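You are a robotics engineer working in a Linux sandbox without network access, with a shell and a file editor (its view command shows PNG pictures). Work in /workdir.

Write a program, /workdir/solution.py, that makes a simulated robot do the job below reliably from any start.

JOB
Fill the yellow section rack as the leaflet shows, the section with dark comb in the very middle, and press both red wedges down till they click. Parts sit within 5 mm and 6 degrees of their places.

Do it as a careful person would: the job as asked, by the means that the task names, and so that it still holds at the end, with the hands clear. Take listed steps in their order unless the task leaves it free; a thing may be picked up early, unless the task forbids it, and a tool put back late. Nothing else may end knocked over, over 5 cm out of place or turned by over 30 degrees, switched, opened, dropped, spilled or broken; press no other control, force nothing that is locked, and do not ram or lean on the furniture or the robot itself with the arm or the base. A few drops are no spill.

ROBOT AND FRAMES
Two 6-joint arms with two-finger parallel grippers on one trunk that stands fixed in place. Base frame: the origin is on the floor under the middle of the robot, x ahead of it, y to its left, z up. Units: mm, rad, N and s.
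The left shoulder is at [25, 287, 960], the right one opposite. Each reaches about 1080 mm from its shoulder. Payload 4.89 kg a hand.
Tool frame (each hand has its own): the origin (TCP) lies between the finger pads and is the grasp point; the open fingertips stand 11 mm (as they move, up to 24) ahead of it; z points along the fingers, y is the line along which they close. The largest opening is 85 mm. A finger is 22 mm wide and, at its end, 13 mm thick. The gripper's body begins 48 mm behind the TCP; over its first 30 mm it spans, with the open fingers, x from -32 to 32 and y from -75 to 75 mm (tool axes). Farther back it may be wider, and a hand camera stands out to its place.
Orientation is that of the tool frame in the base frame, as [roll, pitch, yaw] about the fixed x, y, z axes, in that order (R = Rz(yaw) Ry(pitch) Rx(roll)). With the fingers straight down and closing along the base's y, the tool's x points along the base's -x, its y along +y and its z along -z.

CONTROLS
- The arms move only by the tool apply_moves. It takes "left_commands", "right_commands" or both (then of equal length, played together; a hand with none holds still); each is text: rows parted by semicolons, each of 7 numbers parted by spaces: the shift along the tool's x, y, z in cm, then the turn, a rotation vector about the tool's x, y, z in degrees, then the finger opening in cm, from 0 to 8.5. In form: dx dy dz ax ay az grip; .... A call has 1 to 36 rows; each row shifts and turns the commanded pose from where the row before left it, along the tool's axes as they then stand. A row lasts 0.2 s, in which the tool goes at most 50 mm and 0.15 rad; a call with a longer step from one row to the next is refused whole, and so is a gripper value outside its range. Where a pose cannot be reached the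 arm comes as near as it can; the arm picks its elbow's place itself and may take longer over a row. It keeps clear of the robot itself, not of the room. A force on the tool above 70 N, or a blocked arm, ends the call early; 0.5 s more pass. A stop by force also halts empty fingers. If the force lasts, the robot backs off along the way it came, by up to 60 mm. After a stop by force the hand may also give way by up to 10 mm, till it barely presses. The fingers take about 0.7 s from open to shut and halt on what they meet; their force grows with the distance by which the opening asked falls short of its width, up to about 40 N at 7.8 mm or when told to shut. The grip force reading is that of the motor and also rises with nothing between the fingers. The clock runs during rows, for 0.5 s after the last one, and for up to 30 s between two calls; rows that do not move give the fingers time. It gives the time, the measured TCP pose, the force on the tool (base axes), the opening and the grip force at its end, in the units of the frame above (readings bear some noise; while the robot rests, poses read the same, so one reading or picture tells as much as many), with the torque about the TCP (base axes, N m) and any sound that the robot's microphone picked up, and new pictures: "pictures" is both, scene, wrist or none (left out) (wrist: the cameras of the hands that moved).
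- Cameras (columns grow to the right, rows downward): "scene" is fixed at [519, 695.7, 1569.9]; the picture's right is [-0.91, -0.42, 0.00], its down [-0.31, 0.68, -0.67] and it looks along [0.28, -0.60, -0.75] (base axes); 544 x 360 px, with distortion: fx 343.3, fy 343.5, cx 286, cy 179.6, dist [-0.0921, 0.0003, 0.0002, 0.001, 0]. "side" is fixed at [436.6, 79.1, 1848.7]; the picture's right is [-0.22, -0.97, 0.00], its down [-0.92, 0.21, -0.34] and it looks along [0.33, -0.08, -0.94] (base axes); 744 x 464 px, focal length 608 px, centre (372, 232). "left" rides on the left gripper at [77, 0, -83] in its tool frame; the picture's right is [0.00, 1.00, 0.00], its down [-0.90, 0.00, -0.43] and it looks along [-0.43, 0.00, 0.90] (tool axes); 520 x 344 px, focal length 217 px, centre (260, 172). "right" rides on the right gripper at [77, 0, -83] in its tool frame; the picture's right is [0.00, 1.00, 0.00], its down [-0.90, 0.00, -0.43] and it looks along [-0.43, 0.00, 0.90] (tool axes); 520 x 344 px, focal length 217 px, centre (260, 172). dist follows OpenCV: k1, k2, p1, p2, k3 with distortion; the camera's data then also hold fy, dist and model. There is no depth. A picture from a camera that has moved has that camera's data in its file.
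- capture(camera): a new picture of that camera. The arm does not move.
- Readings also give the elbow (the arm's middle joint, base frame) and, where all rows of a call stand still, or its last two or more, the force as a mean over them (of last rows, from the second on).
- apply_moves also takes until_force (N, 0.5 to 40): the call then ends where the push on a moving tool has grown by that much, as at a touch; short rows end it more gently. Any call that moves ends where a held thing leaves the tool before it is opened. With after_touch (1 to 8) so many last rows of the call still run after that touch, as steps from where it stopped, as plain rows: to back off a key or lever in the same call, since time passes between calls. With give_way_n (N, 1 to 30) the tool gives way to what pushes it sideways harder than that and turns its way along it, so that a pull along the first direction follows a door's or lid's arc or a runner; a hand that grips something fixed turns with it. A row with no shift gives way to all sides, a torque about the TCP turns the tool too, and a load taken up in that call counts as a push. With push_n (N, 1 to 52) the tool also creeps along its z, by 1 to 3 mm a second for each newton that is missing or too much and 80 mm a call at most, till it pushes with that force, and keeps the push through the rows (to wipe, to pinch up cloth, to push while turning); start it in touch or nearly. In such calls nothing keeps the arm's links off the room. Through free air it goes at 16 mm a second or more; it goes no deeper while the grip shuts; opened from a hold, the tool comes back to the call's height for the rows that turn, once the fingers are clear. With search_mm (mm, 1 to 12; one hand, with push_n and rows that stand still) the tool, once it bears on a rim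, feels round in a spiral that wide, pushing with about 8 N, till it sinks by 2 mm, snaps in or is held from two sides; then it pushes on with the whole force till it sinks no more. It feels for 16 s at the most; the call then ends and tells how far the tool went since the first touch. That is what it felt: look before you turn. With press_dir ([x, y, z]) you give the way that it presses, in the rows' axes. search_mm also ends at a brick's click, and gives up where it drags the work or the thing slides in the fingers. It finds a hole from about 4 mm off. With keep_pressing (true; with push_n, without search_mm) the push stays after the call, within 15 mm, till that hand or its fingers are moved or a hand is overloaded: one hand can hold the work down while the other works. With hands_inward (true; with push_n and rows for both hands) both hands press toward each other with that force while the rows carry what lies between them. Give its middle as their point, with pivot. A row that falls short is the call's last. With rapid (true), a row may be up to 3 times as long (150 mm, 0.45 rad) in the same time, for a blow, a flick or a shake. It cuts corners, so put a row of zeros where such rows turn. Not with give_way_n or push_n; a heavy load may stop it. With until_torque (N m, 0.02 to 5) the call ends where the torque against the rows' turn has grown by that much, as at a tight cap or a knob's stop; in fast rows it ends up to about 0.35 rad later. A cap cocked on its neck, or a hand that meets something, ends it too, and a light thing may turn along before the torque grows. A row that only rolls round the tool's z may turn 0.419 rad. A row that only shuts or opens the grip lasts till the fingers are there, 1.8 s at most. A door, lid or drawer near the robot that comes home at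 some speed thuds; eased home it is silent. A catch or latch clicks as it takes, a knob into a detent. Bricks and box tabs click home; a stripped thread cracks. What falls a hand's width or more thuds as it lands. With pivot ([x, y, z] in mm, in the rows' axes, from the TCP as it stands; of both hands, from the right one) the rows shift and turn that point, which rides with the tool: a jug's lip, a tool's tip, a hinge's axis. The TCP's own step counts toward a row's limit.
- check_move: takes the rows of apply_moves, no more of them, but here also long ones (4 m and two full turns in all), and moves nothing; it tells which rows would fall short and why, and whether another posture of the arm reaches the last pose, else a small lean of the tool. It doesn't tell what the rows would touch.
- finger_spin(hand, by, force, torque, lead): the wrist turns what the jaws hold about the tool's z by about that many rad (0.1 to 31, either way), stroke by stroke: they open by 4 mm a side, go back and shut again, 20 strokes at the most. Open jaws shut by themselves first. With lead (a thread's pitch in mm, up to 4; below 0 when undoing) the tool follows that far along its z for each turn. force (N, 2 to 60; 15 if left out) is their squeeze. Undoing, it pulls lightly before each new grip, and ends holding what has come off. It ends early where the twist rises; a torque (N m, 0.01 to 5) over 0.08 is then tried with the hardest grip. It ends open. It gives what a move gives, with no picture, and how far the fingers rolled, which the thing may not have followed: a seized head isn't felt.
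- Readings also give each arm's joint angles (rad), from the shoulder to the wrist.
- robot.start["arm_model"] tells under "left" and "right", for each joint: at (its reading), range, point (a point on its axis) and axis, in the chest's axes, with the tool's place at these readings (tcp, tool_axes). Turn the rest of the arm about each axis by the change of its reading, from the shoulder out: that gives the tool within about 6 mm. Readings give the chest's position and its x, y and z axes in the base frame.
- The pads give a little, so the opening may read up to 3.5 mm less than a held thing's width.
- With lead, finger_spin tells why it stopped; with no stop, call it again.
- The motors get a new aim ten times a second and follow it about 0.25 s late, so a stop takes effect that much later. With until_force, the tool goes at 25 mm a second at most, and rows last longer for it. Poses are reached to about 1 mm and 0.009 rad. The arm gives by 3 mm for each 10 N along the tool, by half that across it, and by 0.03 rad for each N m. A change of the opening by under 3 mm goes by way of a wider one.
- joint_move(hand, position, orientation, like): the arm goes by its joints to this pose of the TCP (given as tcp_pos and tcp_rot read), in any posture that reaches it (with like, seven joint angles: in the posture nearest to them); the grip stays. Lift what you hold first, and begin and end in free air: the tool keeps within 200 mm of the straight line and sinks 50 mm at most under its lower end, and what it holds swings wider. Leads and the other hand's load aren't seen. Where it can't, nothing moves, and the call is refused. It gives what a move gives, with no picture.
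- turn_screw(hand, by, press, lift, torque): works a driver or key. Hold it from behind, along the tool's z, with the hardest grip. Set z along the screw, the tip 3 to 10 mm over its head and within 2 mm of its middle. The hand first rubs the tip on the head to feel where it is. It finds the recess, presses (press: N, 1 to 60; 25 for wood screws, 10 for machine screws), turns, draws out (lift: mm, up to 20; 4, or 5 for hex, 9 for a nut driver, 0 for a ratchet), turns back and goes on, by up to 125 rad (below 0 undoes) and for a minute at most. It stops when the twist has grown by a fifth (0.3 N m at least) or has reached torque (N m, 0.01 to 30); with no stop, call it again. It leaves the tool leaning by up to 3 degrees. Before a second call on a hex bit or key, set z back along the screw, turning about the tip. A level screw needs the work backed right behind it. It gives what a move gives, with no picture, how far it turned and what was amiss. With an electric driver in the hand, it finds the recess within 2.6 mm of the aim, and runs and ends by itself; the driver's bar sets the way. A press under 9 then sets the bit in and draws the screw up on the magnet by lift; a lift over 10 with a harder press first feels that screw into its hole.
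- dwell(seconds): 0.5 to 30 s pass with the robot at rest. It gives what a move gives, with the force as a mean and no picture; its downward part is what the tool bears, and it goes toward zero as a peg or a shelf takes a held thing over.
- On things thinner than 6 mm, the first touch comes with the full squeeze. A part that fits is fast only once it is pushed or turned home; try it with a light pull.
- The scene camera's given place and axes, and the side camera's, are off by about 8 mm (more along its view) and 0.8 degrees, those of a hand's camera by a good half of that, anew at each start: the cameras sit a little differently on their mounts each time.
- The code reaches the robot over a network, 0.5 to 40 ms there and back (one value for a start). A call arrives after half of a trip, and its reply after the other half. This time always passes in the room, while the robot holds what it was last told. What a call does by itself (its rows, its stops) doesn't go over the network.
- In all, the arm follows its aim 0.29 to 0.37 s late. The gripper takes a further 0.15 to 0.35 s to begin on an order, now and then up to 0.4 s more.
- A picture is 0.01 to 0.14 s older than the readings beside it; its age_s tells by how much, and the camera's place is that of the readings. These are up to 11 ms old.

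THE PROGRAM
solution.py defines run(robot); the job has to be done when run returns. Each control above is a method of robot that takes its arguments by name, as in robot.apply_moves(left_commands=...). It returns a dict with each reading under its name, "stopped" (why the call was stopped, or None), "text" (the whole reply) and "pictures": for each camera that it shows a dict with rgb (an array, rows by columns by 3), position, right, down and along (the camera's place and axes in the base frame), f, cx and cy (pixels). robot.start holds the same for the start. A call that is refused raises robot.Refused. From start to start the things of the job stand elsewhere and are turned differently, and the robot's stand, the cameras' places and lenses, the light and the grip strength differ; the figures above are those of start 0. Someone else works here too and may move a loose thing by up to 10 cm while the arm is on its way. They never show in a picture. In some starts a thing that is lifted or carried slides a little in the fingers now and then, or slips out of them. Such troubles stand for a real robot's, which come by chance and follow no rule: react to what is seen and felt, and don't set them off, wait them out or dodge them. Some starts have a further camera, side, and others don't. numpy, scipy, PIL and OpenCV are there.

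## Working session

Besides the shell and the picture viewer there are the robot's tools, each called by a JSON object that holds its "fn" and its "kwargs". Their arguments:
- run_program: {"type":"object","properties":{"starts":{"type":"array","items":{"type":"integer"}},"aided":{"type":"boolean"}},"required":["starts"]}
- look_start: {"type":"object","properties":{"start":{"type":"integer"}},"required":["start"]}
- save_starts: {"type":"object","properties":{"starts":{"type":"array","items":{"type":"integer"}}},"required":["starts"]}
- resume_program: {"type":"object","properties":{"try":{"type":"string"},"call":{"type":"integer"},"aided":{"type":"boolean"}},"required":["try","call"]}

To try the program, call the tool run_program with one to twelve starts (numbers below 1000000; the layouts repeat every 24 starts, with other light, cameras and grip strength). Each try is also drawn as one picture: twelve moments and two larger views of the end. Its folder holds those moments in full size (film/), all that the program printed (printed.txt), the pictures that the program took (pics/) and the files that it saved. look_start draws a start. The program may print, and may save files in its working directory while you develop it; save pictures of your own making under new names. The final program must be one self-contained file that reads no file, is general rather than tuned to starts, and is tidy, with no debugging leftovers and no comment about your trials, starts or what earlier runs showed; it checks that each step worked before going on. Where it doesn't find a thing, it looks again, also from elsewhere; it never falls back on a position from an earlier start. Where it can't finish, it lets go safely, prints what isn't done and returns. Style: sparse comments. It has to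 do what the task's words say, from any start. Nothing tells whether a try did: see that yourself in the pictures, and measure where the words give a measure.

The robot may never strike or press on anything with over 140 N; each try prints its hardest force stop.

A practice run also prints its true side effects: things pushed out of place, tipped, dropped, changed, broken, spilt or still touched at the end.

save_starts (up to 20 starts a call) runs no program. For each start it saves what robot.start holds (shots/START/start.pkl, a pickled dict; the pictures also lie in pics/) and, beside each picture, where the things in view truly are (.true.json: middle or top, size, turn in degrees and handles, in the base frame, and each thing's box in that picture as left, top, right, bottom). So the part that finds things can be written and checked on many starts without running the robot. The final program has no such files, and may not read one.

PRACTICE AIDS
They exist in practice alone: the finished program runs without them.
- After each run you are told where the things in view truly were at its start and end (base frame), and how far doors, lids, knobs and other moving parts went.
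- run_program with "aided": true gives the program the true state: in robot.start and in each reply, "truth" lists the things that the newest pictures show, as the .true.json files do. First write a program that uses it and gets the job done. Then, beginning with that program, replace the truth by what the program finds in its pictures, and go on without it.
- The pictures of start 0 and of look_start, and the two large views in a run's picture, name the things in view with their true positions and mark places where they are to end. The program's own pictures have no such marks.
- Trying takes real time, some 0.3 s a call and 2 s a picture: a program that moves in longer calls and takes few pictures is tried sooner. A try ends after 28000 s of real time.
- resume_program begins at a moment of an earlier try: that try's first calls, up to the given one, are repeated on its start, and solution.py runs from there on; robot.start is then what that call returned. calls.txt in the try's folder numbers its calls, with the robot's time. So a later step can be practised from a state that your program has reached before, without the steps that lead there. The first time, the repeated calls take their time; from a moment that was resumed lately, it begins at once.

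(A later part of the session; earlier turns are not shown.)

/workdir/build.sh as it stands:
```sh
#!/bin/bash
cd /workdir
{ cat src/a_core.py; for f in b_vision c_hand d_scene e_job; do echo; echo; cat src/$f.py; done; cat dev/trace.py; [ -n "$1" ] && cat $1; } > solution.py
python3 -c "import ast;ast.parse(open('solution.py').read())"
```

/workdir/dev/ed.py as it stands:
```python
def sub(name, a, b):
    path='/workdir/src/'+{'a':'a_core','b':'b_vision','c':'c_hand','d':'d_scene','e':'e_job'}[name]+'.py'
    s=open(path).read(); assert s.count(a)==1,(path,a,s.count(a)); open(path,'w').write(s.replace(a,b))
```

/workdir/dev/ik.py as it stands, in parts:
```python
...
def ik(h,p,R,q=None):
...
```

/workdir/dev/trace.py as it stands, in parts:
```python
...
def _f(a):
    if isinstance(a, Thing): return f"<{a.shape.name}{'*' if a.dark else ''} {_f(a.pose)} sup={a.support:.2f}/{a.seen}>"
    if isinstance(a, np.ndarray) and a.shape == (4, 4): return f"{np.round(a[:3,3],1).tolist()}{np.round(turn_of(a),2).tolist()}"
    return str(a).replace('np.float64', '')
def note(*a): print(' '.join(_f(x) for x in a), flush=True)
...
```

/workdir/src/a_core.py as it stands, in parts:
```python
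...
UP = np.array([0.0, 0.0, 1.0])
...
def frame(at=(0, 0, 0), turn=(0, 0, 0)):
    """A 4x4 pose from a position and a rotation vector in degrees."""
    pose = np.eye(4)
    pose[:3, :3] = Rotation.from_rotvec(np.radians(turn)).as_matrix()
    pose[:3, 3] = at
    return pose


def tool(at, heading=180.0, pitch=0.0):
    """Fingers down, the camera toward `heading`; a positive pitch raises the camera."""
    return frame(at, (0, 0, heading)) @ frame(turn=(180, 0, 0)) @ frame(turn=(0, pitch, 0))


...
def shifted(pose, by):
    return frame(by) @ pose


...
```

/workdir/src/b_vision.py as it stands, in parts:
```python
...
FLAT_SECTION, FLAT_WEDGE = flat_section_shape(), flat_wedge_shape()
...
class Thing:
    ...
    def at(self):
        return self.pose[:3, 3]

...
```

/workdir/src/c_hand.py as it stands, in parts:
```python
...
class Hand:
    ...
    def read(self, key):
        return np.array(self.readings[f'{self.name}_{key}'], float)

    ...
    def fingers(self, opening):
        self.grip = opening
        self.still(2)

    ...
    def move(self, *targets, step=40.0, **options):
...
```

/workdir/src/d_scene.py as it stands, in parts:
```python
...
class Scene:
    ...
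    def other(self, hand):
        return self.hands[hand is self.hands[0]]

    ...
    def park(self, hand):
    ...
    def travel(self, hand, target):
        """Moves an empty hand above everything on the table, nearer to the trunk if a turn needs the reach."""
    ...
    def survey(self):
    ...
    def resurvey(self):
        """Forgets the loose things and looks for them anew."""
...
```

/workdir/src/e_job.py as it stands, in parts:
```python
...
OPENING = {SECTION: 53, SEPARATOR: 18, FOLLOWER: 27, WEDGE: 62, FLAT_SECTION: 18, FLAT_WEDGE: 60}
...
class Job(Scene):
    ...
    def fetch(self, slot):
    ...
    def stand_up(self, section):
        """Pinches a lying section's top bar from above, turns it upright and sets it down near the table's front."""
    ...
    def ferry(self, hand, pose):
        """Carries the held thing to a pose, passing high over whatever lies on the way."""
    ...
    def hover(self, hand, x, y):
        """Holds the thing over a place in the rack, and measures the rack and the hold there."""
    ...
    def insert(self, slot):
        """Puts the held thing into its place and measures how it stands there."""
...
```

{"fn": "run_program", "kwargs": {"starts": [0]}}

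```text
start 0: the program ran to its end; ended at 180 s after 73 calls; force stops 0; side effects: rack bait is still touched; picture: runs/018_start0/film.png
truly, at the start (base frame, mm): section rack middle [709.0, 12.0, 789.0], turned -91.0 degrees; new section middle [660.0, 281.0, 794.0], turned -77.0 degrees; new section middle [765.0, 263.0, 794.0], turned -89.0 degrees; new section middle [834.0, 327.0, 794.0], turned -88.0 degrees; new section middle [913.0, 256.0, 794.0], turned -105.0 degrees; bait section middle [678.0, -407.0, 794.0], turned -76.0 degrees; new section middle [671.0, -244.0, 794.0], turned -90.0 degrees; new section middle [747.0, -267.0, 794.0], turned -86.0 degrees; new section middle [843.0, -252.0, 794.0], turned -98.0 degrees; new section middle [959.0, -257.0, 794.0], turned -85.0 degrees; slotted separator middle [911.0, -11.0, 790.0], turned -87.0 degrees; slotted separator middle [946.0, -9.0, 790.0], turned -87.0 degrees; follower board middle [873.0, -13.0, 791.0], turned -87.0 degrees; wedge middle [673.0, 471.0, 794.0], turned -98.0 degrees; wedge middle [729.0, 463.0, 794.0], turned -98.0 degrees
truly, at the end (base frame, mm): section rack middle [709.0, 12.0, 789.0], turned -91.0 degrees; new section middle [660.0, 281.0, 794.0], turned -77.0 degrees; new section middle [765.0, 263.0, 794.0], turned -89.0 degrees; new section middle [834.0, 327.0, 794.0], turned -88.0 degrees; new section middle [913.0, 256.0, 794.0], turned -105.0 degrees; bait section middle [676.0, -406.0, 889.0], turned -90.0 degrees; new section middle [671.0, -244.0, 794.0], turned -90.0 degrees; new section middle [747.0, -267.0, 794.0], turned -86.0 degrees; new section middle [843.0, -252.0, 794.0], turned -98.0 degrees; new section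 middle [959.0, -257.0, 794.0], turned -85.0 degrees; slotted separator middle [911.0, -11.0, 790.0], turned -87.0 degrees; slotted separator middle [946.0, -9.0, 790.0], turned -87.0 degrees; follower board middle [873.0, -13.0, 791.0], turned -87.0 degrees; wedge middle [673.0, 471.0, 794.0], turned -98.0 degrees; wedge middle [729.0, 463.0, 794.0], turned -98.0 degrees; wedge block middle [701.0, 467.0, 765.0], turned -98.0 degrees
```

```bash
cd /workdir; tail -42 runs/018_start0/printed.txt | cut -c1-250
```

```text
   [57 picture 24 right]
confirm 5 <rack [709.3, 12.1, 838.0][0.0, 0.0, -0.92] sup=0.99/1198>
candidates section [0.97, 0.97, 0.97, 0.97, 0.96, 0.96, 0.95, 0.95, 0.59, 0.55, 0.55, 0.53, 0.52, 0.51]
confirm 10 <section [913.3, 256.3, 848.0][0.0, 0.0, -14.37] sup=0.85/781>
confirm 10 <section [833.9, 326.9, 848.0][0.0, 0.0, 1.6] sup=0.87/464>
confirm 10 <section [765.2, 263.0, 848.0][0.0, 0.0, 0.94] sup=0.97/490>
confirm 10 <section [660.3, 280.6, 848.0][0.0, 0.0, 13.47] sup=0.97/467>
confirm 10 <section [671.1, -244.1, 848.0][0.0, 0.0, -0.53] sup=0.84/549>
confirm 10 <section [842.9, -252.5, 848.0][0.0, 0.0, -8.06] sup=0.90/692>
confirm 10 <section [747.2, -267.3, 848.0][0.0, 0.0, 3.71] sup=0.99/502>
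confirm 10 <section [959.0, -257.2, 848.0][0.0, 0.0, 5.19] sup=0.84/793>
candidates follower board [0.95, 0.79, 0.63, 0.47, 0.46, 0.43]
confirm 10 <follower board [873.6, -13.8, 836.0][0.0, 0.0, 3.54] sup=0.85/1566>
candidates separator [0.75, 0.52, 0.45, 0.35, 0.3, 0.28, 0.26]
confirm 10 <separator [909.7, -11.6, 835.0][0.0, 0.0, 3.49] sup=0.76/1449>
confirm 10 <separator [944.5, -9.3, 835.0][0.0, 0.0, 3.49] sup=0.74/1169>
candidates wedge [0.95, 0.94, 0.64, 0.62, 0.62, 0.62, 0.59]
confirm 10 <wedge [673.2, 470.4, 842.0][0.0, 0.0, -7.95] sup=0.60/252>
confirm 10 <wedge [729.2, 462.9, 842.0][0.0, 0.0, -7.18] sup=0.55/445>
candidates fallen section [0.8, 0.3, 0.29]
fallen [(0.83), (0.68)] <fallen section [741.4, -391.8, 787.4][-0.22, -0.23, 14.2] sup=0.83/958>
candidates fallen section [0.26, 0.2, 0.2]
stand up 83 <fallen section [741.4, -391.8, 787.4][-0.22, -0.23, 14.2] sup=0.83/958> [52.5, 0.0, 12.2][127.28, 127.28, 0.0] [677.3, -407.7, 848.0][0.0, 0.0, 0.0]
   [58 r t=155.1 n=26  p=[790.7, -379.0, 931.8] r=[0.16, -0.36, -75.78] F=[-0.4, -0.1, 0.7] M=[-0.02, -0.01, 0.0] w=85.2 g=0.1  ]
   [59 picture 25 right]
   [60 r t=156.5 n=3  p=[793.0, -379.1, 885.9] r=[0.06, -0.28, -75.78] F=[0.0, -0.2, 0.2] M=[0.02, 0.0, 0.02] w=85.2 g=0.1  ]
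   [61 picture 26 right]
pinch right <fallen section [741.2, -391.6, 787.0][0.14, -0.11, 14.32] sup=0.98/681> [-0.2, 0.2, -0.5][0.37, 0.07, 0.11]
   [62 r t=158.8 n=7  p=[791.2, -379.0, 815.7] r=[0.06, -0.28, -75.78] F=[0.2, -0.3, -0.2] M=[-0.02, 0.0, -0.01] w=18.1 g=0.1  ]
   [63 r t=159.7 n=1  p=[792.7, -379.6, 817.9] r=[0.06, -0.28, -75.78] F=[0.3, 0.1, 0.8] M=[-0.02, 0.01, 0.02] w=18.1 g=0.1  ]
   [64 r t=160.6 n=1  p=[791.2, -379.1, 817.7] r=[0.06, -0.28, -75.78] F=[-0.2, -1.2, -0.2] M=[-0.01, 0.02, 0.01] w=18.1 g=0.1  ]
   [65 r t=161.5 n=1  p=[792.2, -378.7, 817.7] r=[0.06, -0.28, -75.78] F=[0.5, -0.1, -0.7] M=[0.0, 0.02, 0.0] w=18.1 g=0.1  ]
   [66 r t=165.8 n=19 3 p=[792.8, -378.3, 802.5] r=[-0.07, -0.26, -75.78] F=[0.2, -0.4, 1.1] M=[-0.01, -0.02, 0.0] w=18.1 g=0.0 stopped in row 19 (right hand): the force on the tool changed by as much as was asked; the commanded ]
   [67 r t=166.7 n=1  p=[792.8, -378.3, 802.5] r=[0.02, -0.33, -75.78] F=[0.9, 0.7, 0.0] M=[0.0, 0.01, 0.01] w=18.1 g=0.1  ]
   [68 r t=168.2 n=2  p=[792.6, -378.3, 802.9] r=[0.02, -0.33, -75.78] F=[0.2, -0.4, 0.4] M=[0.04, -0.02, -0.01] w=3.5 g=35.0  ]
   [69 r t=169.1 n=1  p=[792.6, -378.3, 802.9] r=[0.02, -0.33, -75.78] F=[0.5, 0.1, 0.1] M=[0.04, -0.01, 0.02] w=3.5 g=34.7  ]
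   [70 r t=171.0 n=6  p=[793.0, -377.8, 823.0] r=[0.02, -0.33, -75.78] F=[0.2, -1.0, -0.9] M=[0.03, -0.02, 0.01] w=3.5 g=35.1  ]
   [71 r t=173.5 n=9  p=[793.0, -377.8, 968.3] r=[0.02, -0.33, -75.78] F=[0.4, 1.1, 0.8] M=[0.02, 0.0, -0.01] w=3.5 g=35.2  ]
   [72 r t=175.8 n=8  p=[640.0, -410.0, 996.4] r=[-0.25, 0.07, -89.99] F=[0.0, 0.4, 0.1] M=[0.03, 0.01, 0.01] w=3.5 g=34.9  ]
   [73 r t=180.4 n=23  p=[637.1, -405.9, 940.9] r=[69.64, -69.27, -69.77] F=[-0.6, -0.2, 0.1] M=[0.03, 0.03, 0.02] w=3.5 g=35.0  ]
TROUBLE the right hand did not get to its place (fell short)
                                                                                                                                                                                                                                                          
```

```bash
cd /workdir; cat dev/ik.py | head -50; tail -3 runs/018_start0/calls.txt | cut -c1-400
```

```text
from base import *
import json,glob
d=pickle.load(open('../shots/0/start.pkl','rb'))
M=d['arm_model']; J=[0,1,3,4,5,6]
def fk(h,q):
    m=M[h]; R=np.eye(3); t=np.zeros(3); ax=[];pt=[]
    for k,j in enumerate(J):
        a=np.array(m['axis'][j]); a/=np.linalg.norm(a); p=np.array(m['point'][j])
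        ax.append(R@a); pt.append(R@p+t)
        Rj=rv(a*(q[k]-m['at'][j])); t=R@(p-Rj@p)+t; R=R@Rj
    return R@np.array(m['tcp'])+t+[0,0,960], R@np.array(m['tool_axes']).T, np.array(ax), np.array(pt)+[0,0,960]
def ik(h,p,R,q=None):
    q=np.array(M[h]['at'])[J] if q is None else q.copy()
    lo,hi=np.array(M[h]['range'])[J].T
    for it in range(120):
        p0,R0,ax,pt=fk(h,q)
        e=np.r_[p-p0,300*logm(R@R0.T)]
        if np.linalg.norm(e)<.05: break
        Jm=np.vstack([np.cross(ax,p0-pt).T,300*ax.T])
        dq=np.linalg.solve(Jm.T@Jm+25*np.eye(6),Jm.T@e); dq*=min(1,.3/abs(dq).max()); q=np.clip(q+dq,lo,hi)
    return q,np.linalg.norm(e)
def things(s):
    best=[]
    for f in glob.glob(f'/workdir/shots/{s}/pics/*.true.json'):
        t=json.load(open(f))['things']
        if len(t)>len(best): best=t
    return best
if __name__=='__main__':
  print(fk('left',np.array([0.314,0.916,1.012,2.697,1.794,0.229]))[0])
  for s in range(24):
    T=things(s); o=[]
    for t in [t for t in T if t['name'][:3]=='fol']+[t for t in T if t['name'][:3]=='slo']:
        best=None
        for off in (0,40,80,120,150):
          for th in (0,15,30,45):
            for h,sg in(('left',1),('right',-1)):
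                a=t['yaw']+90; u=rv([0,0,np.radians(a)])@[0,sg,0]
                R=down(a+90*sg,-th); p=np.array([*t['centre'][:2],835.])+u*off
                q,e=ik(h,p,R)
                if e<.3 and q[2]>.2 and (best is None or off/3+th<best[0]): best=(off/3+th,h[0],off,th,round(q[2],2))
        o.append((t['centre'][:2],t['yaw'],best and best[1:]))
    print(s,o)
71 173.5 s apply_moves
72 175.8 s apply_moves
73 180.4 s apply_moves
```

View /workdir/runs/018_start0/film.png

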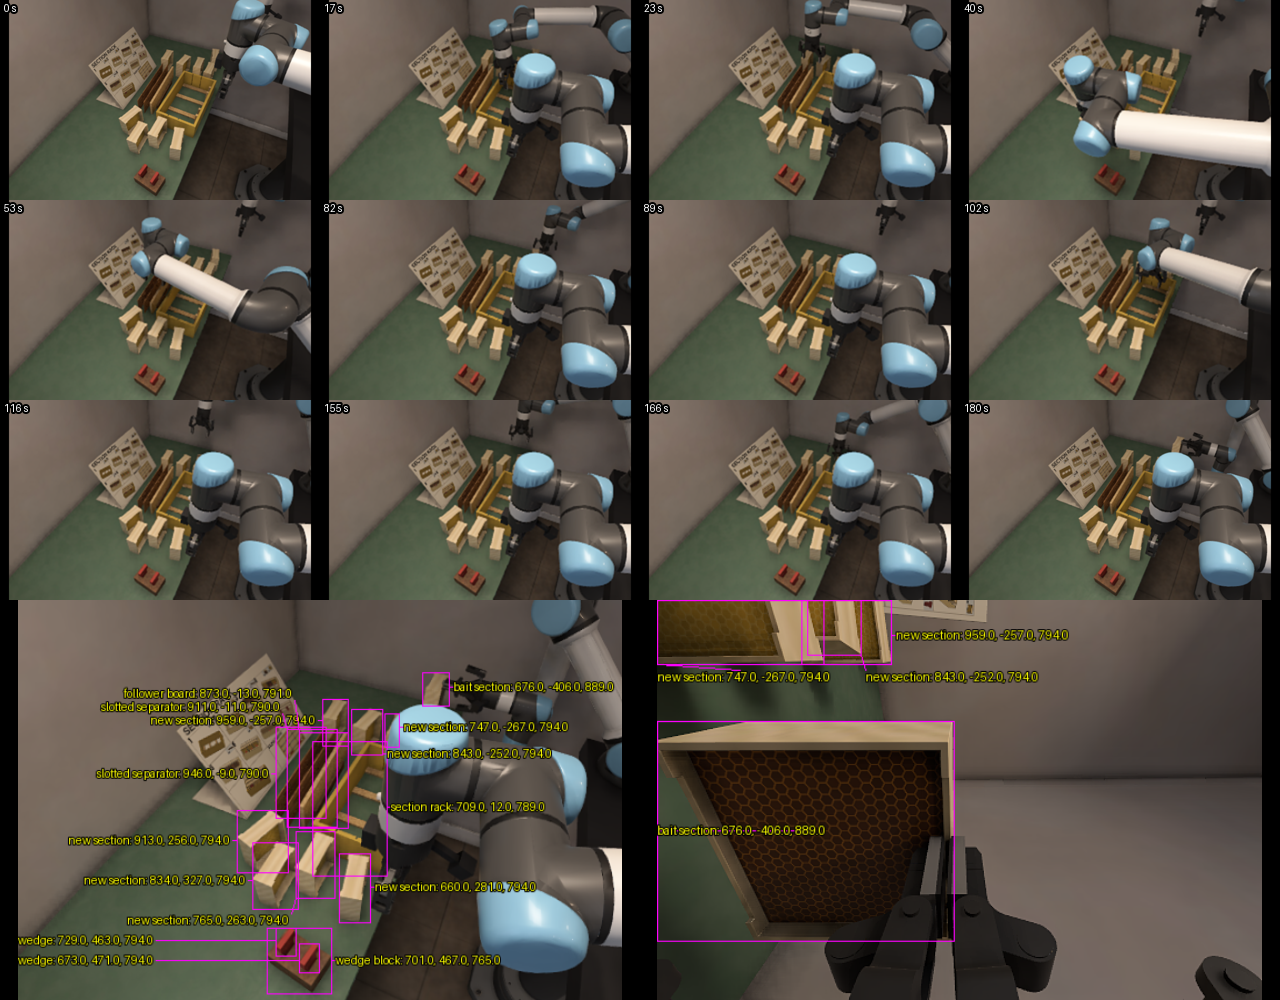

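```bash
cd /workdir/dev; cat > g2.py <<'E'
from ik import *
exec(open('../src/a_core.py').read())
for h,y in (('right',-406),('right',-250),('left',280)):
  for lean in (90,75,60):
    for x in (600,637,680,720,760):
      o=[]
      for z in (941,846):
        q=None
        for l in np.linspace(0,lean,7):
            P=frame((x,y,z),(0,-l,0))@tool((0,0,0),90)
            q,e=ik(h,P[:3,3],P[:3,:3],q)
        o.append((np.round(q[1:4],2).tolist(),round(e,1)))
      print(h,y,lean,x,o)
E
python3 g2.py | sed 's/np.float64//g' | head -32
```

```text
right -406 90 600 [([0.89, 2.42, 4.76], (45.0)), ([1.22, 2.3, 4.76], (125.6))]
right -406 90 637 [([0.87, 2.31, 4.76], (0.0)), ([1.17, 2.2, 4.76], (66.6))]
right -406 90 680 [([0.88, 2.2, 4.64], (0.0)), ([1.14, 2.08, 4.76], (12.6))]
right -406 90 720 [([0.89, 2.08, 4.54], (0.0)), ([1.14, 1.98, 4.69], (0.0))]
right -406 90 760 [([0.91, 1.97, 4.45], (0.0)), ([1.15, 1.86, 4.58], (0.0))]
right -406 75 600 [([0.65, 2.52, 4.45], (0.0)), ([1.0, 2.42, 4.71], (0.0))]
right -406 75 637 [([0.65, 2.41, 4.35], (0.0)), ([0.97, 2.33, 4.59], (0.0))]
right -406 75 680 [([0.67, 2.29, 4.26], (0.0)), ([0.96, 2.21, 4.47], (0.0))]
right -406 75 720 [([0.7, 2.17, 4.17], (0.0)), ([0.96, 2.11, 4.37], (0.0))]
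right -406 75 760 [([0.74, 2.05, 4.09], (0.0)), ([0.98, 1.99, 4.27], (0.0))]
right -406 60 600 [([0.37, 2.52, 3.91], (0.0)), ([0.75, 2.49, 4.26], (0.0))]
right -406 60 637 [([0.41, 2.42, 3.85], (0.0)), ([0.74, 2.39, 4.16], (0.0))]
right -406 60 680 [([0.46, 2.3, 3.79], (0.0)), ([0.75, 2.27, 4.05], (0.0))]
right -406 60 720 [([0.52, 2.18, 3.73], (0.0)), ([0.77, 2.16, 3.96], (0.0))]
right -406 60 760 [([0.57, 2.06, 3.66], (0.0)), ([0.8, 2.04, 3.88], (0.0))]
right -250 90 600 [([0.87, 2.29, 4.74], (0.0)), ([1.16, 2.18, 4.76], (57.2))]
right -250 90 637 [([0.88, 2.2, 4.65], (0.0)), ([1.14, 2.09, 4.76], (15.8))]
right -250 90 680 [([0.89, 2.09, 4.55], (0.0)), ([1.14, 1.99, 4.7], (0.0))]
right -250 90 720 [([0.91, 1.99, 4.47], (0.0)), ([1.15, 1.88, 4.6], (0.0))]
right -250 90 760 [([0.94, 1.87, 4.38], (0.0)), ([1.16, 1.78, 4.51], (0.0))]
right -250 75 600 [([0.65, 2.39, 4.35], (0.0)), ([0.97, 2.31, 4.58], (0.0))]
right -250 75 637 [([0.67, 2.29, 4.27], (0.0)), ([0.96, 2.22, 4.49], (0.0))]
right -250 75 680 [([0.7, 2.18, 4.19], (0.0)), ([0.96, 2.11, 4.38], (0.0))]
right -250 75 720 [([0.73, 2.08, 4.11], (0.0)), ([0.97, 2.01, 4.29], (0.0))]
right -250 75 760 [([0.77, 1.96, 4.04], (0.0)), ([0.99, 1.9, 4.2], (0.0))]
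right -250 60 600 [([0.42, 2.4, 3.87], (0.0)), ([0.75, 2.38, 4.17], (0.0))]
right -250 60 637 [([0.46, 2.31, 3.81], (0.0)), ([0.75, 2.28, 4.08], (0.0))]
right -250 60 680 [([0.51, 2.19, 3.75], (0.0)), ([0.77, 2.17, 3.99], (0.0))]
right -250 60 720 [([0.56, 2.09, 3.69], (0.0)), ([0.8, 2.06, 3.91], (0.0))]
right -250 60 760 [([0.61, 1.97, 3.63], (0.0)), ([0.83, 1.95, 3.83], (0.0))]
left 280 90 600 [([0.88, 2.33, 4.76], (5.5)), ([1.17, 2.22, 4.76], (77.7))]
left 280 90 637 [([0.87, 2.24, 4.68], (0.0)), ([1.15, 2.12, 4.76], (31.2))]
```

```bash
cd /workdir/dev; python3 - <<'E'
from ed import sub
sub('e', '''        """Pinches a lying section's top bar from above, turns it upright and sets it down near the table's front."""
        upright, bar = frame((54, 0, -23.5), (0, 90, 0)), np.array([52.5, 0, -12])
''', '''        """Pinches a lying section's top bar from above and sets it up near the table's front.

        The wrist cannot turn it quite upright, so it is set on its far edge and settles as the hand backs off.
        """
        foot, bar = np.array([23.5, 0, -108]), np.array([52.5, 0, -12])
        upright = frame((54, 0, -23.5), (0, 90, 0)) @ frame(foot, (0, -13, 0)) @ frame(-foot)
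''')
sub('e', '''        hand.fingers(OPENING[FLAT_SECTION])
        back = hand.pose @ frame((0, 0, -35))
        hand.move(back, step=8)
''', '''        hand.fingers(36)
        back = shifted(hand.pose, place[:3, :3] @ (-55, 0, -4))
        hand.move(back, step=3)
''')
sub('e', "itertools.product((45, 30, 15, 0), ", "itertools.product((45, 35, 25), ")
E
cat > x1.py <<'E'

def topple(job, t, sign):
    hand = job.hands[bool(t.at[1] < 0)]
    job.park(job.other(hand)); hand.grip = 0
    p = t.pose @ tool((-sign * 45, 0, 12), 90)
    job.travel(hand, shifted(p, 50 * UP)); hand.move(p, step=15)
    hand.move(t.pose @ tool((sign * 15, 0, 12), 90), step=8)
    hand.move(shifted(hand.pose, 80 * UP))
    job.mishap = t.at

def drop(job, slot, at, turn=(0, 0, 0)):
    slot.tries = 1
    job.fetch(slot)
    hand = slot.carrier
    job.ferry(hand, frame(at, turn))
    hand.held = slot.carrier = None
    hand.fingers(70)

def run(robot):
    job = Job(robot)
    job.survey()
    try:
        dark = next(t for t in job.loose if t.dark)
        topple(job, dark, 1)
        slot = job.slots[-2]
        drop(job, slot, (800, 420, 900), (0, 25, 30))
        job.resurvey()
        lying = next(t for t in job.loose if t.shape is FLAT_SECTION)
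        job.stand_up(lying)
        job.resurvey()
        note('DARK', [(_f(t)) for t in job.loose if t.dark])
        job.fetch(slot)
        job.hover(slot.carrier, *slot.at[:2])
        job.insert(slot)
    except (Trouble, robot.Refused) as e:
        note('TROUBLE', e)
    note(' ' * 2500)
E
cd ..; ./build.sh dev/x1.py
```

```text
(no output)
```

{"fn": "run_program", "kwargs": {"starts": [0]}}

```text
start 0: the program ran to its end; ended at 295 s after 119 calls; force stops 0; side effects: none; picture: runs/019_start0/film.png
truly, at the start (base frame, mm): section rack middle [709.0, 12.0, 789.0], turned -91.0 degrees; new section middle [660.0, 281.0, 794.0], turned -77.0 degrees; new section middle [765.0, 263.0, 794.0], turned -89.0 degrees; new section middle [834.0, 327.0, 794.0], turned -88.0 degrees; new section middle [913.0, 256.0, 794.0], turned -105.0 degrees; bait section middle [678.0, -407.0, 794.0], turned -76.0 degrees; new section middle [671.0, -244.0, 794.0], turned -90.0 degrees; new section middle [747.0, -267.0, 794.0], turned -86.0 degrees; new section middle [843.0, -252.0, 794.0], turned -98.0 degrees; new section middle [959.0, -257.0, 794.0], turned -85.0 degrees; slotted separator middle [911.0, -11.0, 790.0], turned -87.0 degrees; slotted separator middle [946.0, -9.0, 790.0], turned -87.0 degrees; follower board middle [873.0, -13.0, 791.0], turned -87.0 degrees; wedge middle [673.0, 471.0, 794.0], turned -98.0 degrees; wedge middle [729.0, 463.0, 794.0], turned -98.0 degrees
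truly, at the end (base frame, mm): section rack middle [709.0, 12.0, 789.0], turned -91.0 degrees; new section middle [660.0, 281.0, 794.0], turned -77.0 degrees; new section middle [765.0, 263.0, 794.0], turned -89.0 degrees; new section middle [834.0, 327.0, 794.0], turned -88.0 degrees; new section middle [913.0, 256.0, 794.0], turned -105.0 degrees; bait section middle [679.0, -410.0, 794.0], turned -90.0 degrees; new section middle [671.0, -244.0, 794.0], turned -90.0 degrees; new section middle [747.0, -267.0, 794.0], turned -86.0 degrees; new section middle [843.0, -252.0, 794.0], turned -98.0 degrees; new section middle [959.0, -257.0, 794.0], turned -85.0 degrees; slotted separator middle [911.0, -11.0, 790.0], turned -87.0 degrees; slotted separator middle [946.0, -9.0, 790.0], turned -87.0 degrees; follower board middle [873.0, -13.0, 791.0], turned -87.0 degrees; wedge middle [848.0, 452.0, 746.0], turned 118.0 degrees; wedge middle [729.0, 463.0, 794.0], turned -98.0 degrees; wedge block middle [701.0, 467.0, 765.0], turned -98.0 degrees
```

```bash
cd /workdir; grep -v "^confirm" runs/019_start0/printed.txt | grep -A200 -m1 "candidates fallen" | cut -c1-210 | grep -v "picture" | awk '/^   \[/{n++; if (!keep) next} /^(stand up|fallen wedge|pinch)/{keep=1} /^confirm|^candidates section/{keep=0} {print}' | head -90
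```

```text
candidates fallen section [0.81, 0.3, 0.29]
fallen [(0.85), (0.66)] <fallen section [743.8, -390.9, 787.3][-0.13, -0.27, 14.24] sup=0.85/957>
candidates fallen section [0.26, 0.2, 0.19]
candidates fallen wedge [0.93, 0.49, 0.48]
fallen [(0.85)] <fallen wedge [848.5, 452.4, 749.7][2.03, 1.3, 27.73] sup=0.85/514>
candidates fallen wedge [0.37, 0.34, 0.33]
stand up 77 <fallen section [743.8, -390.9, 787.3][-0.13, -0.27, 14.24] sup=0.85/957> [52.5, 0.0, 12.2][127.28, 127.28, 0.0] [677.3, -407.8, 848.0][0.0, 0.0, 0.0]
   [70 r t=181.3 n=26  p=[794.1, -376.7, 931.3] r=[0.08, -0.06, -75.61] F=[0.6, 0.4, 1.1] M=[-0.01, 0.01, 0.03] w=85.1 g=0.0  ]
   [72 r t=182.7 n=3  p=[796.2, -378.1, 884.3] r=[-0.17, -0.57, -75.61] F=[-0.3, -0.1, 0.0] M=[0.01, -0.03, 0.04] w=85.1 g=0.0  ]
pinch right <fallen section [743.6, -390.7, 787.2][0.1, -0.33, 14.32] sup=0.98/677> [-0.2, 0.2, -0.1][0.22, -0.09, 0.08]
   [74 r t=185.0 n=7  p=[793.1, -378.6, 818.3] r=[0.1, -0.23, -76.12] F=[0.4, 0.0, -0.7] M=[-0.01, 0.01, 0.0] w=18.0 g=0.1  ]
   [75 r t=185.9 n=1  p=[792.6, -378.3, 818.2] r=[0.86, 0.04, -75.61] F=[-0.4, -0.6, 0.3] M=[-0.02, 0.0, 0.02] w=18.0 g=0.0  ]
   [76 r t=186.8 n=1  p=[792.9, -378.0, 818.2] r=[0.1, -0.23, -75.61] F=[-0.4, -0.4, 0.4] M=[0.01, 0.02, -0.02] w=18.0 g=0.0  ]
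   [77 r t=187.7 n=1  p=[794.3, -378.5, 818.1] r=[0.1, -0.23, -75.61] F=[0.9, -0.2, 0.3] M=[0.02, 0.0, -0.01] w=18.0 g=0.1  ]
   [78 r t=192.1 n=19 3 p=[794.7, -377.2, 802.6] r=[0.08, -0.06, -75.61] F=[-0.7, -1.3, 0.2] M=[-0.02, -0.02, 0.01] w=18.0 g=0.2 stopped in row 19 (right hand): the force on the tool changed by as much as was a
   [79 r t=193.0 n=1  p=[795.0, -378.1, 803.6] r=[0.1, -0.23, -75.61] F=[-0.2, 0.3, 0.5] M=[0.0, 0.01, -0.01] w=18.0 g=0.1  ]
   [80 r t=194.5 n=2  p=[794.9, -378.0, 803.4] r=[0.1, -0.23, -75.61] F=[-0.2, -0.6, 0.8] M=[0.01, 0.01, -0.04] w=3.7 g=34.9  ]
   [81 r t=195.4 n=1  p=[794.9, -378.0, 803.4] r=[0.1, -0.23, -75.61] F=[0.0, 0.9, -0.3] M=[0.0, 0.02, 0.03] w=3.7 g=35.3  ]
   [82 r t=197.4 n=6  p=[793.8, -378.6, 823.1] r=[0.1, -0.23, -75.61] F=[0.0, -0.4, -0.9] M=[0.04, -0.02, 0.0] w=3.7 g=35.0  ]
   [83 r t=199.9 n=9  p=[794.2, -378.6, 967.0] r=[0.1, -0.23, -75.61] F=[-0.1, -0.2, -1.2] M=[0.0, -0.06, -0.02] w=3.7 g=35.1  ]
   [84 r t=202.0 n=7  p=[662.1, -407.4, 1009.2] r=[0.3, -0.03, -89.82] F=[-0.1, -0.3, 0.1] M=[0.01, -0.03, 0.01] w=3.7 g=35.0  ]
   [85 r t=206.9 n=21  p=[663.9, -409.1, 882.2] r=[59.19, -59.82, -75.22] F=[0.3, -0.4, -1.2] M=[0.01, 0.0, -0.02] w=3.7 g=34.5  ]
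   [86 r t=210.5 n=16 3 p=[665.1, -409.8, 857.5] r=[59.23, -59.93, -75.14] F=[0.5, -0.2, 0.3] M=[0.02, 0.02, -0.04] w=3.7 g=35.3 stopped in row 16 (right hand): the force on the tool changed by as much as was a
   [87 r t=212.2 n=2  p=[665.0, -409.8, 857.5] r=[59.23, -59.93, -75.14] F=[-1.0, 0.0, 0.1] M=[0.01, -0.02, -0.03] w=35.9 g=0.2  ]
   [88 r t=216.9 n=20  p=[609.0, -408.8, 852.3] r=[59.23, -59.93, -75.14] F=[0.6, -0.5, -0.3] M=[-0.02, 0.0, -0.01] w=35.9 g=0.1  ]
   [89 r t=221.7 n=20  p=[665.3, -408.2, 1008.8] r=[-0.16, -0.02, -89.59] F=[0.7, -0.4, 0.1] M=[0.0, -0.01, 0.03] w=35.9 g=0.1  ]
   [90 r t=225.4 n=15  p=[561.0, -380.7, 1051.4] r=[-0.09, 0.23, -0.49] F=[-0.8, 0.2, 0.6] M=[-0.01, 0.0, 0.01] w=35.9 g=0.1  ]
   [91 l t=227.1 n=5  p=[661.5, 339.2, 1039.9] r=[0.09, -0.11, -0.09] F=[-0.4, 0.4, 0.4] M=[0.03, 0.01, -0.02] w=85.1 g=0.1  ]
   [93 l t=230.9 n=15  p=[728.4, 382.0, 988.5] r=[-7.56, 8.0, 89.55] F=[-0.5, 0.5, 0.2] M=[0.02, 0.0, -0.02] w=85.1 g=0.1  ]
   [95 l t=237.3 n=28  p=[651.9, 61.4, 942.0] r=[7.81, 7.83, -89.29] F=[-0.4, 1.0, 0.3] M=[0.0, -0.03, -0.03] w=85.1 g=0.0  ]
   [97 l t=239.5 n=7  p=[800.6, 130.2, 948.9] r=[-0.3, -0.06, -89.99] F=[-0.6, 0.3, -0.2] M=[-0.01, 0.03, -0.01] w=85.1 g=0.0  ]
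   [99 l t=241.7 n=7  p=[730.0, 278.9, 1000.7] r=[7.86, 7.71, -89.87] F=[-0.7, 0.2, 1.0] M=[0.0, 0.01, 0.0] w=85.1 g=0.0  ]
   [101 l t=245.6 n=15  p=[558.5, 378.9, 1050.6] r=[0.32, -0.11, -0.03] F=[0.5, 0.6, -0.5] M=[-0.01, 0.03, 0.01] w=85.1 g=0.0  ]
   [102 r t=247.3 n=5  p=[657.3, -339.3, 1039.3] r=[0.09, -0.23, 0.03] F=[-0.9, 0.3, 0.5] M=[-0.01, -0.02, -0.02] w=85.1 g=0.0  ]
   [104 r t=251.1 n=15  p=[732.2, -378.3, 990.2] r=[7.92, 8.27, -89.59] F=[0.3, -0.5, 0.2] M=[0.03, 0.02, -0.01] w=85.1 g=0.2  ]
   [106 r t=257.5 n=28  p=[649.2, -37.8, 937.0] r=[-8.16, 7.85, 89.63] F=[0.5, -0.3, 0.1] M=[0.0, 0.02, -0.02] w=85.1 g=0.1  ]
   [108 r t=259.7 n=7  p=[800.7, -130.7, 952.9] r=[-0.02, 0.16, 89.99] F=[0.2, 0.1, 0.6] M=[0.01, 0.01, 0.02] w=85.1 g=0.1  ]
   [110 r t=261.9 n=7  p=[729.9, -278.9, 998.5] r=[-7.72, 7.85, 89.85] F=[-0.7, -0.5, 0.6] M=[-0.01, -0.02, 0.0] w=85.1 g=0.1  ]
candidates section [0.97, 0.97, 0.97, 0.97, 0.97, 0.96, 0.96, 0.95, 0.95, 0.55, 0.54, 0.54, 0.52, 0.52]
candidates follower board [0.95, 0.8, 0.61, 0.45, 0.45, 0.45]
candidates separator [0.85, 0.52, 0.5, 0.36, 0.34, 0.33, 0.29]
candidates wedge [0.93, 0.76, 0.64, 0.64, 0.64, 0.62, 0.62]
candidates fallen wedge [0.92, 0.49, 0.48]
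fallen [(0.93)] <fallen wedge [848.0, 451.4, 752.6][2.2, 1.9, 28.21] sup=0.93/596>
candidates fallen wedge [0.48, 0.4, 0.36]
shades [53.3 55.6 46.  48.7 49.3 40.6 50.6 53.1  nan]
shades [53.3 55.6 50.6 48.7 49.3 42.2 52.  53.7 15.4]
DARK ['<section* [679.4, -409.8, 848.0][0.0, 0.0, -0.49] sup=0.96/433>']
fallen wedge 665 <fallen wedge [848.0, 451.4, 752.6][2.2, 1.9, 28.21] sup=0.93/596> [43.8, -0.0, 14.1][-0.0, -155.0, -0.0]
   [114 r t=288.6 n=7  p=[559.1, -380.8, 1050.2] r=[-0.21, 0.0, -0.15] F=[-0.2, 0.3, -0.1] M=[-0.02, 0.0, -0.01] w=85.1 g=0.2  ]
   [115 l t=291.7 n=12  p=[888.0, 470.8, 894.5] r=[-6.53, 16.21, 27.58] F=[-0.2, -0.7, -0.5] M=[-0.02, -0.04, -0.01] w=85.1 g=0.1  ]
   [117 l t=293.3 n=4  p=[887.5, 473.3, 853.0] r=[-6.01, 17.77, 27.72] F=[-0.1, -0.5, 0.1] M=[0.0, 0.03, 0.01] w=85.1 g=0.1  ]
pinch left <fallen wedge [848.4, 451.5, 752.8][3.05, 2.74, 27.98] sup=0.91/392> [0.4, -0.1, 0.2][1.02, 0.6, -0.23]
   [119 l t=294.8 n=7  p=[886.2, 472.7, 826.2] r=[-4.96, 21.13, 27.99] F=[-0.3, -0.2, 0.7] M=[0.01, -0.03, 0.03] w=60.4 g=0.0  ]
TROUBLE the left hand did not get to its place (fell short)
                                                                                                                                                                                                                  
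```

```bash
cd /workdir/dev; python3 - <<'E'
from ed import sub
sub('e', "itertools.product((45, 35, 25), ", "itertools.product((45, 35, 25, 15), ")
E
cd ..; ./build.sh; cat dev/ev.py
```

```text
import re,glob,sys
for f in sorted(glob.glob(f'/workdir/runs/{sys.argv[1]}_*/printed.txt')):
    what=None;out=[];t=0;L=open(f).read().split('\n')
    for i,l in enumerate(L):
        m=re.search(r' t=([\d.]+)',l)
        if m: t=m.group(1)
        m=re.match(r'grasp (\w+) <(\w+)',l)
        if m: what=m.group(2)+'/'+m.group(1)[0]+' p'+l.split()[-1]
        if l.startswith('  fits') and not L[i+1].startswith(('seated','UNSEEN','  fits','slide')):
            v=re.findall(r'\[([-\d., ]+)\]\[([-\d., ]+)\]\s*$',l)
            a=[float(x) for x in v[0][0].split(',')]; r=[float(x) for x in v[0][1].split(',')]
            if abs(a[1])>3 or abs(a[2])>1.8 or abs(r[0])>1.0: out.append(f'   {i} t={t} HOLD {what} {a} {r}')
        if l.startswith('slide'):
            c=eval(l[6:])
            if max(abs(c[0][2]),abs(c[1][2]))>2.1: out.append(f'   {i} t={t} {l} {L[i-1][:60]}')
        if re.search('TROUBLE|UNSEEN|RETRY|Stopped|Not done|The rack is|Traceback|STEP.*(press|shove|take_out|None|insert)|^UP',l): out.append(f'   {i} t={t} '+l.strip()[:140])
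    print(f.split('/')[-2]); print('\n'.join(out[:int(sys.argv[2]) if len(sys.argv)>2 else 30]))
```

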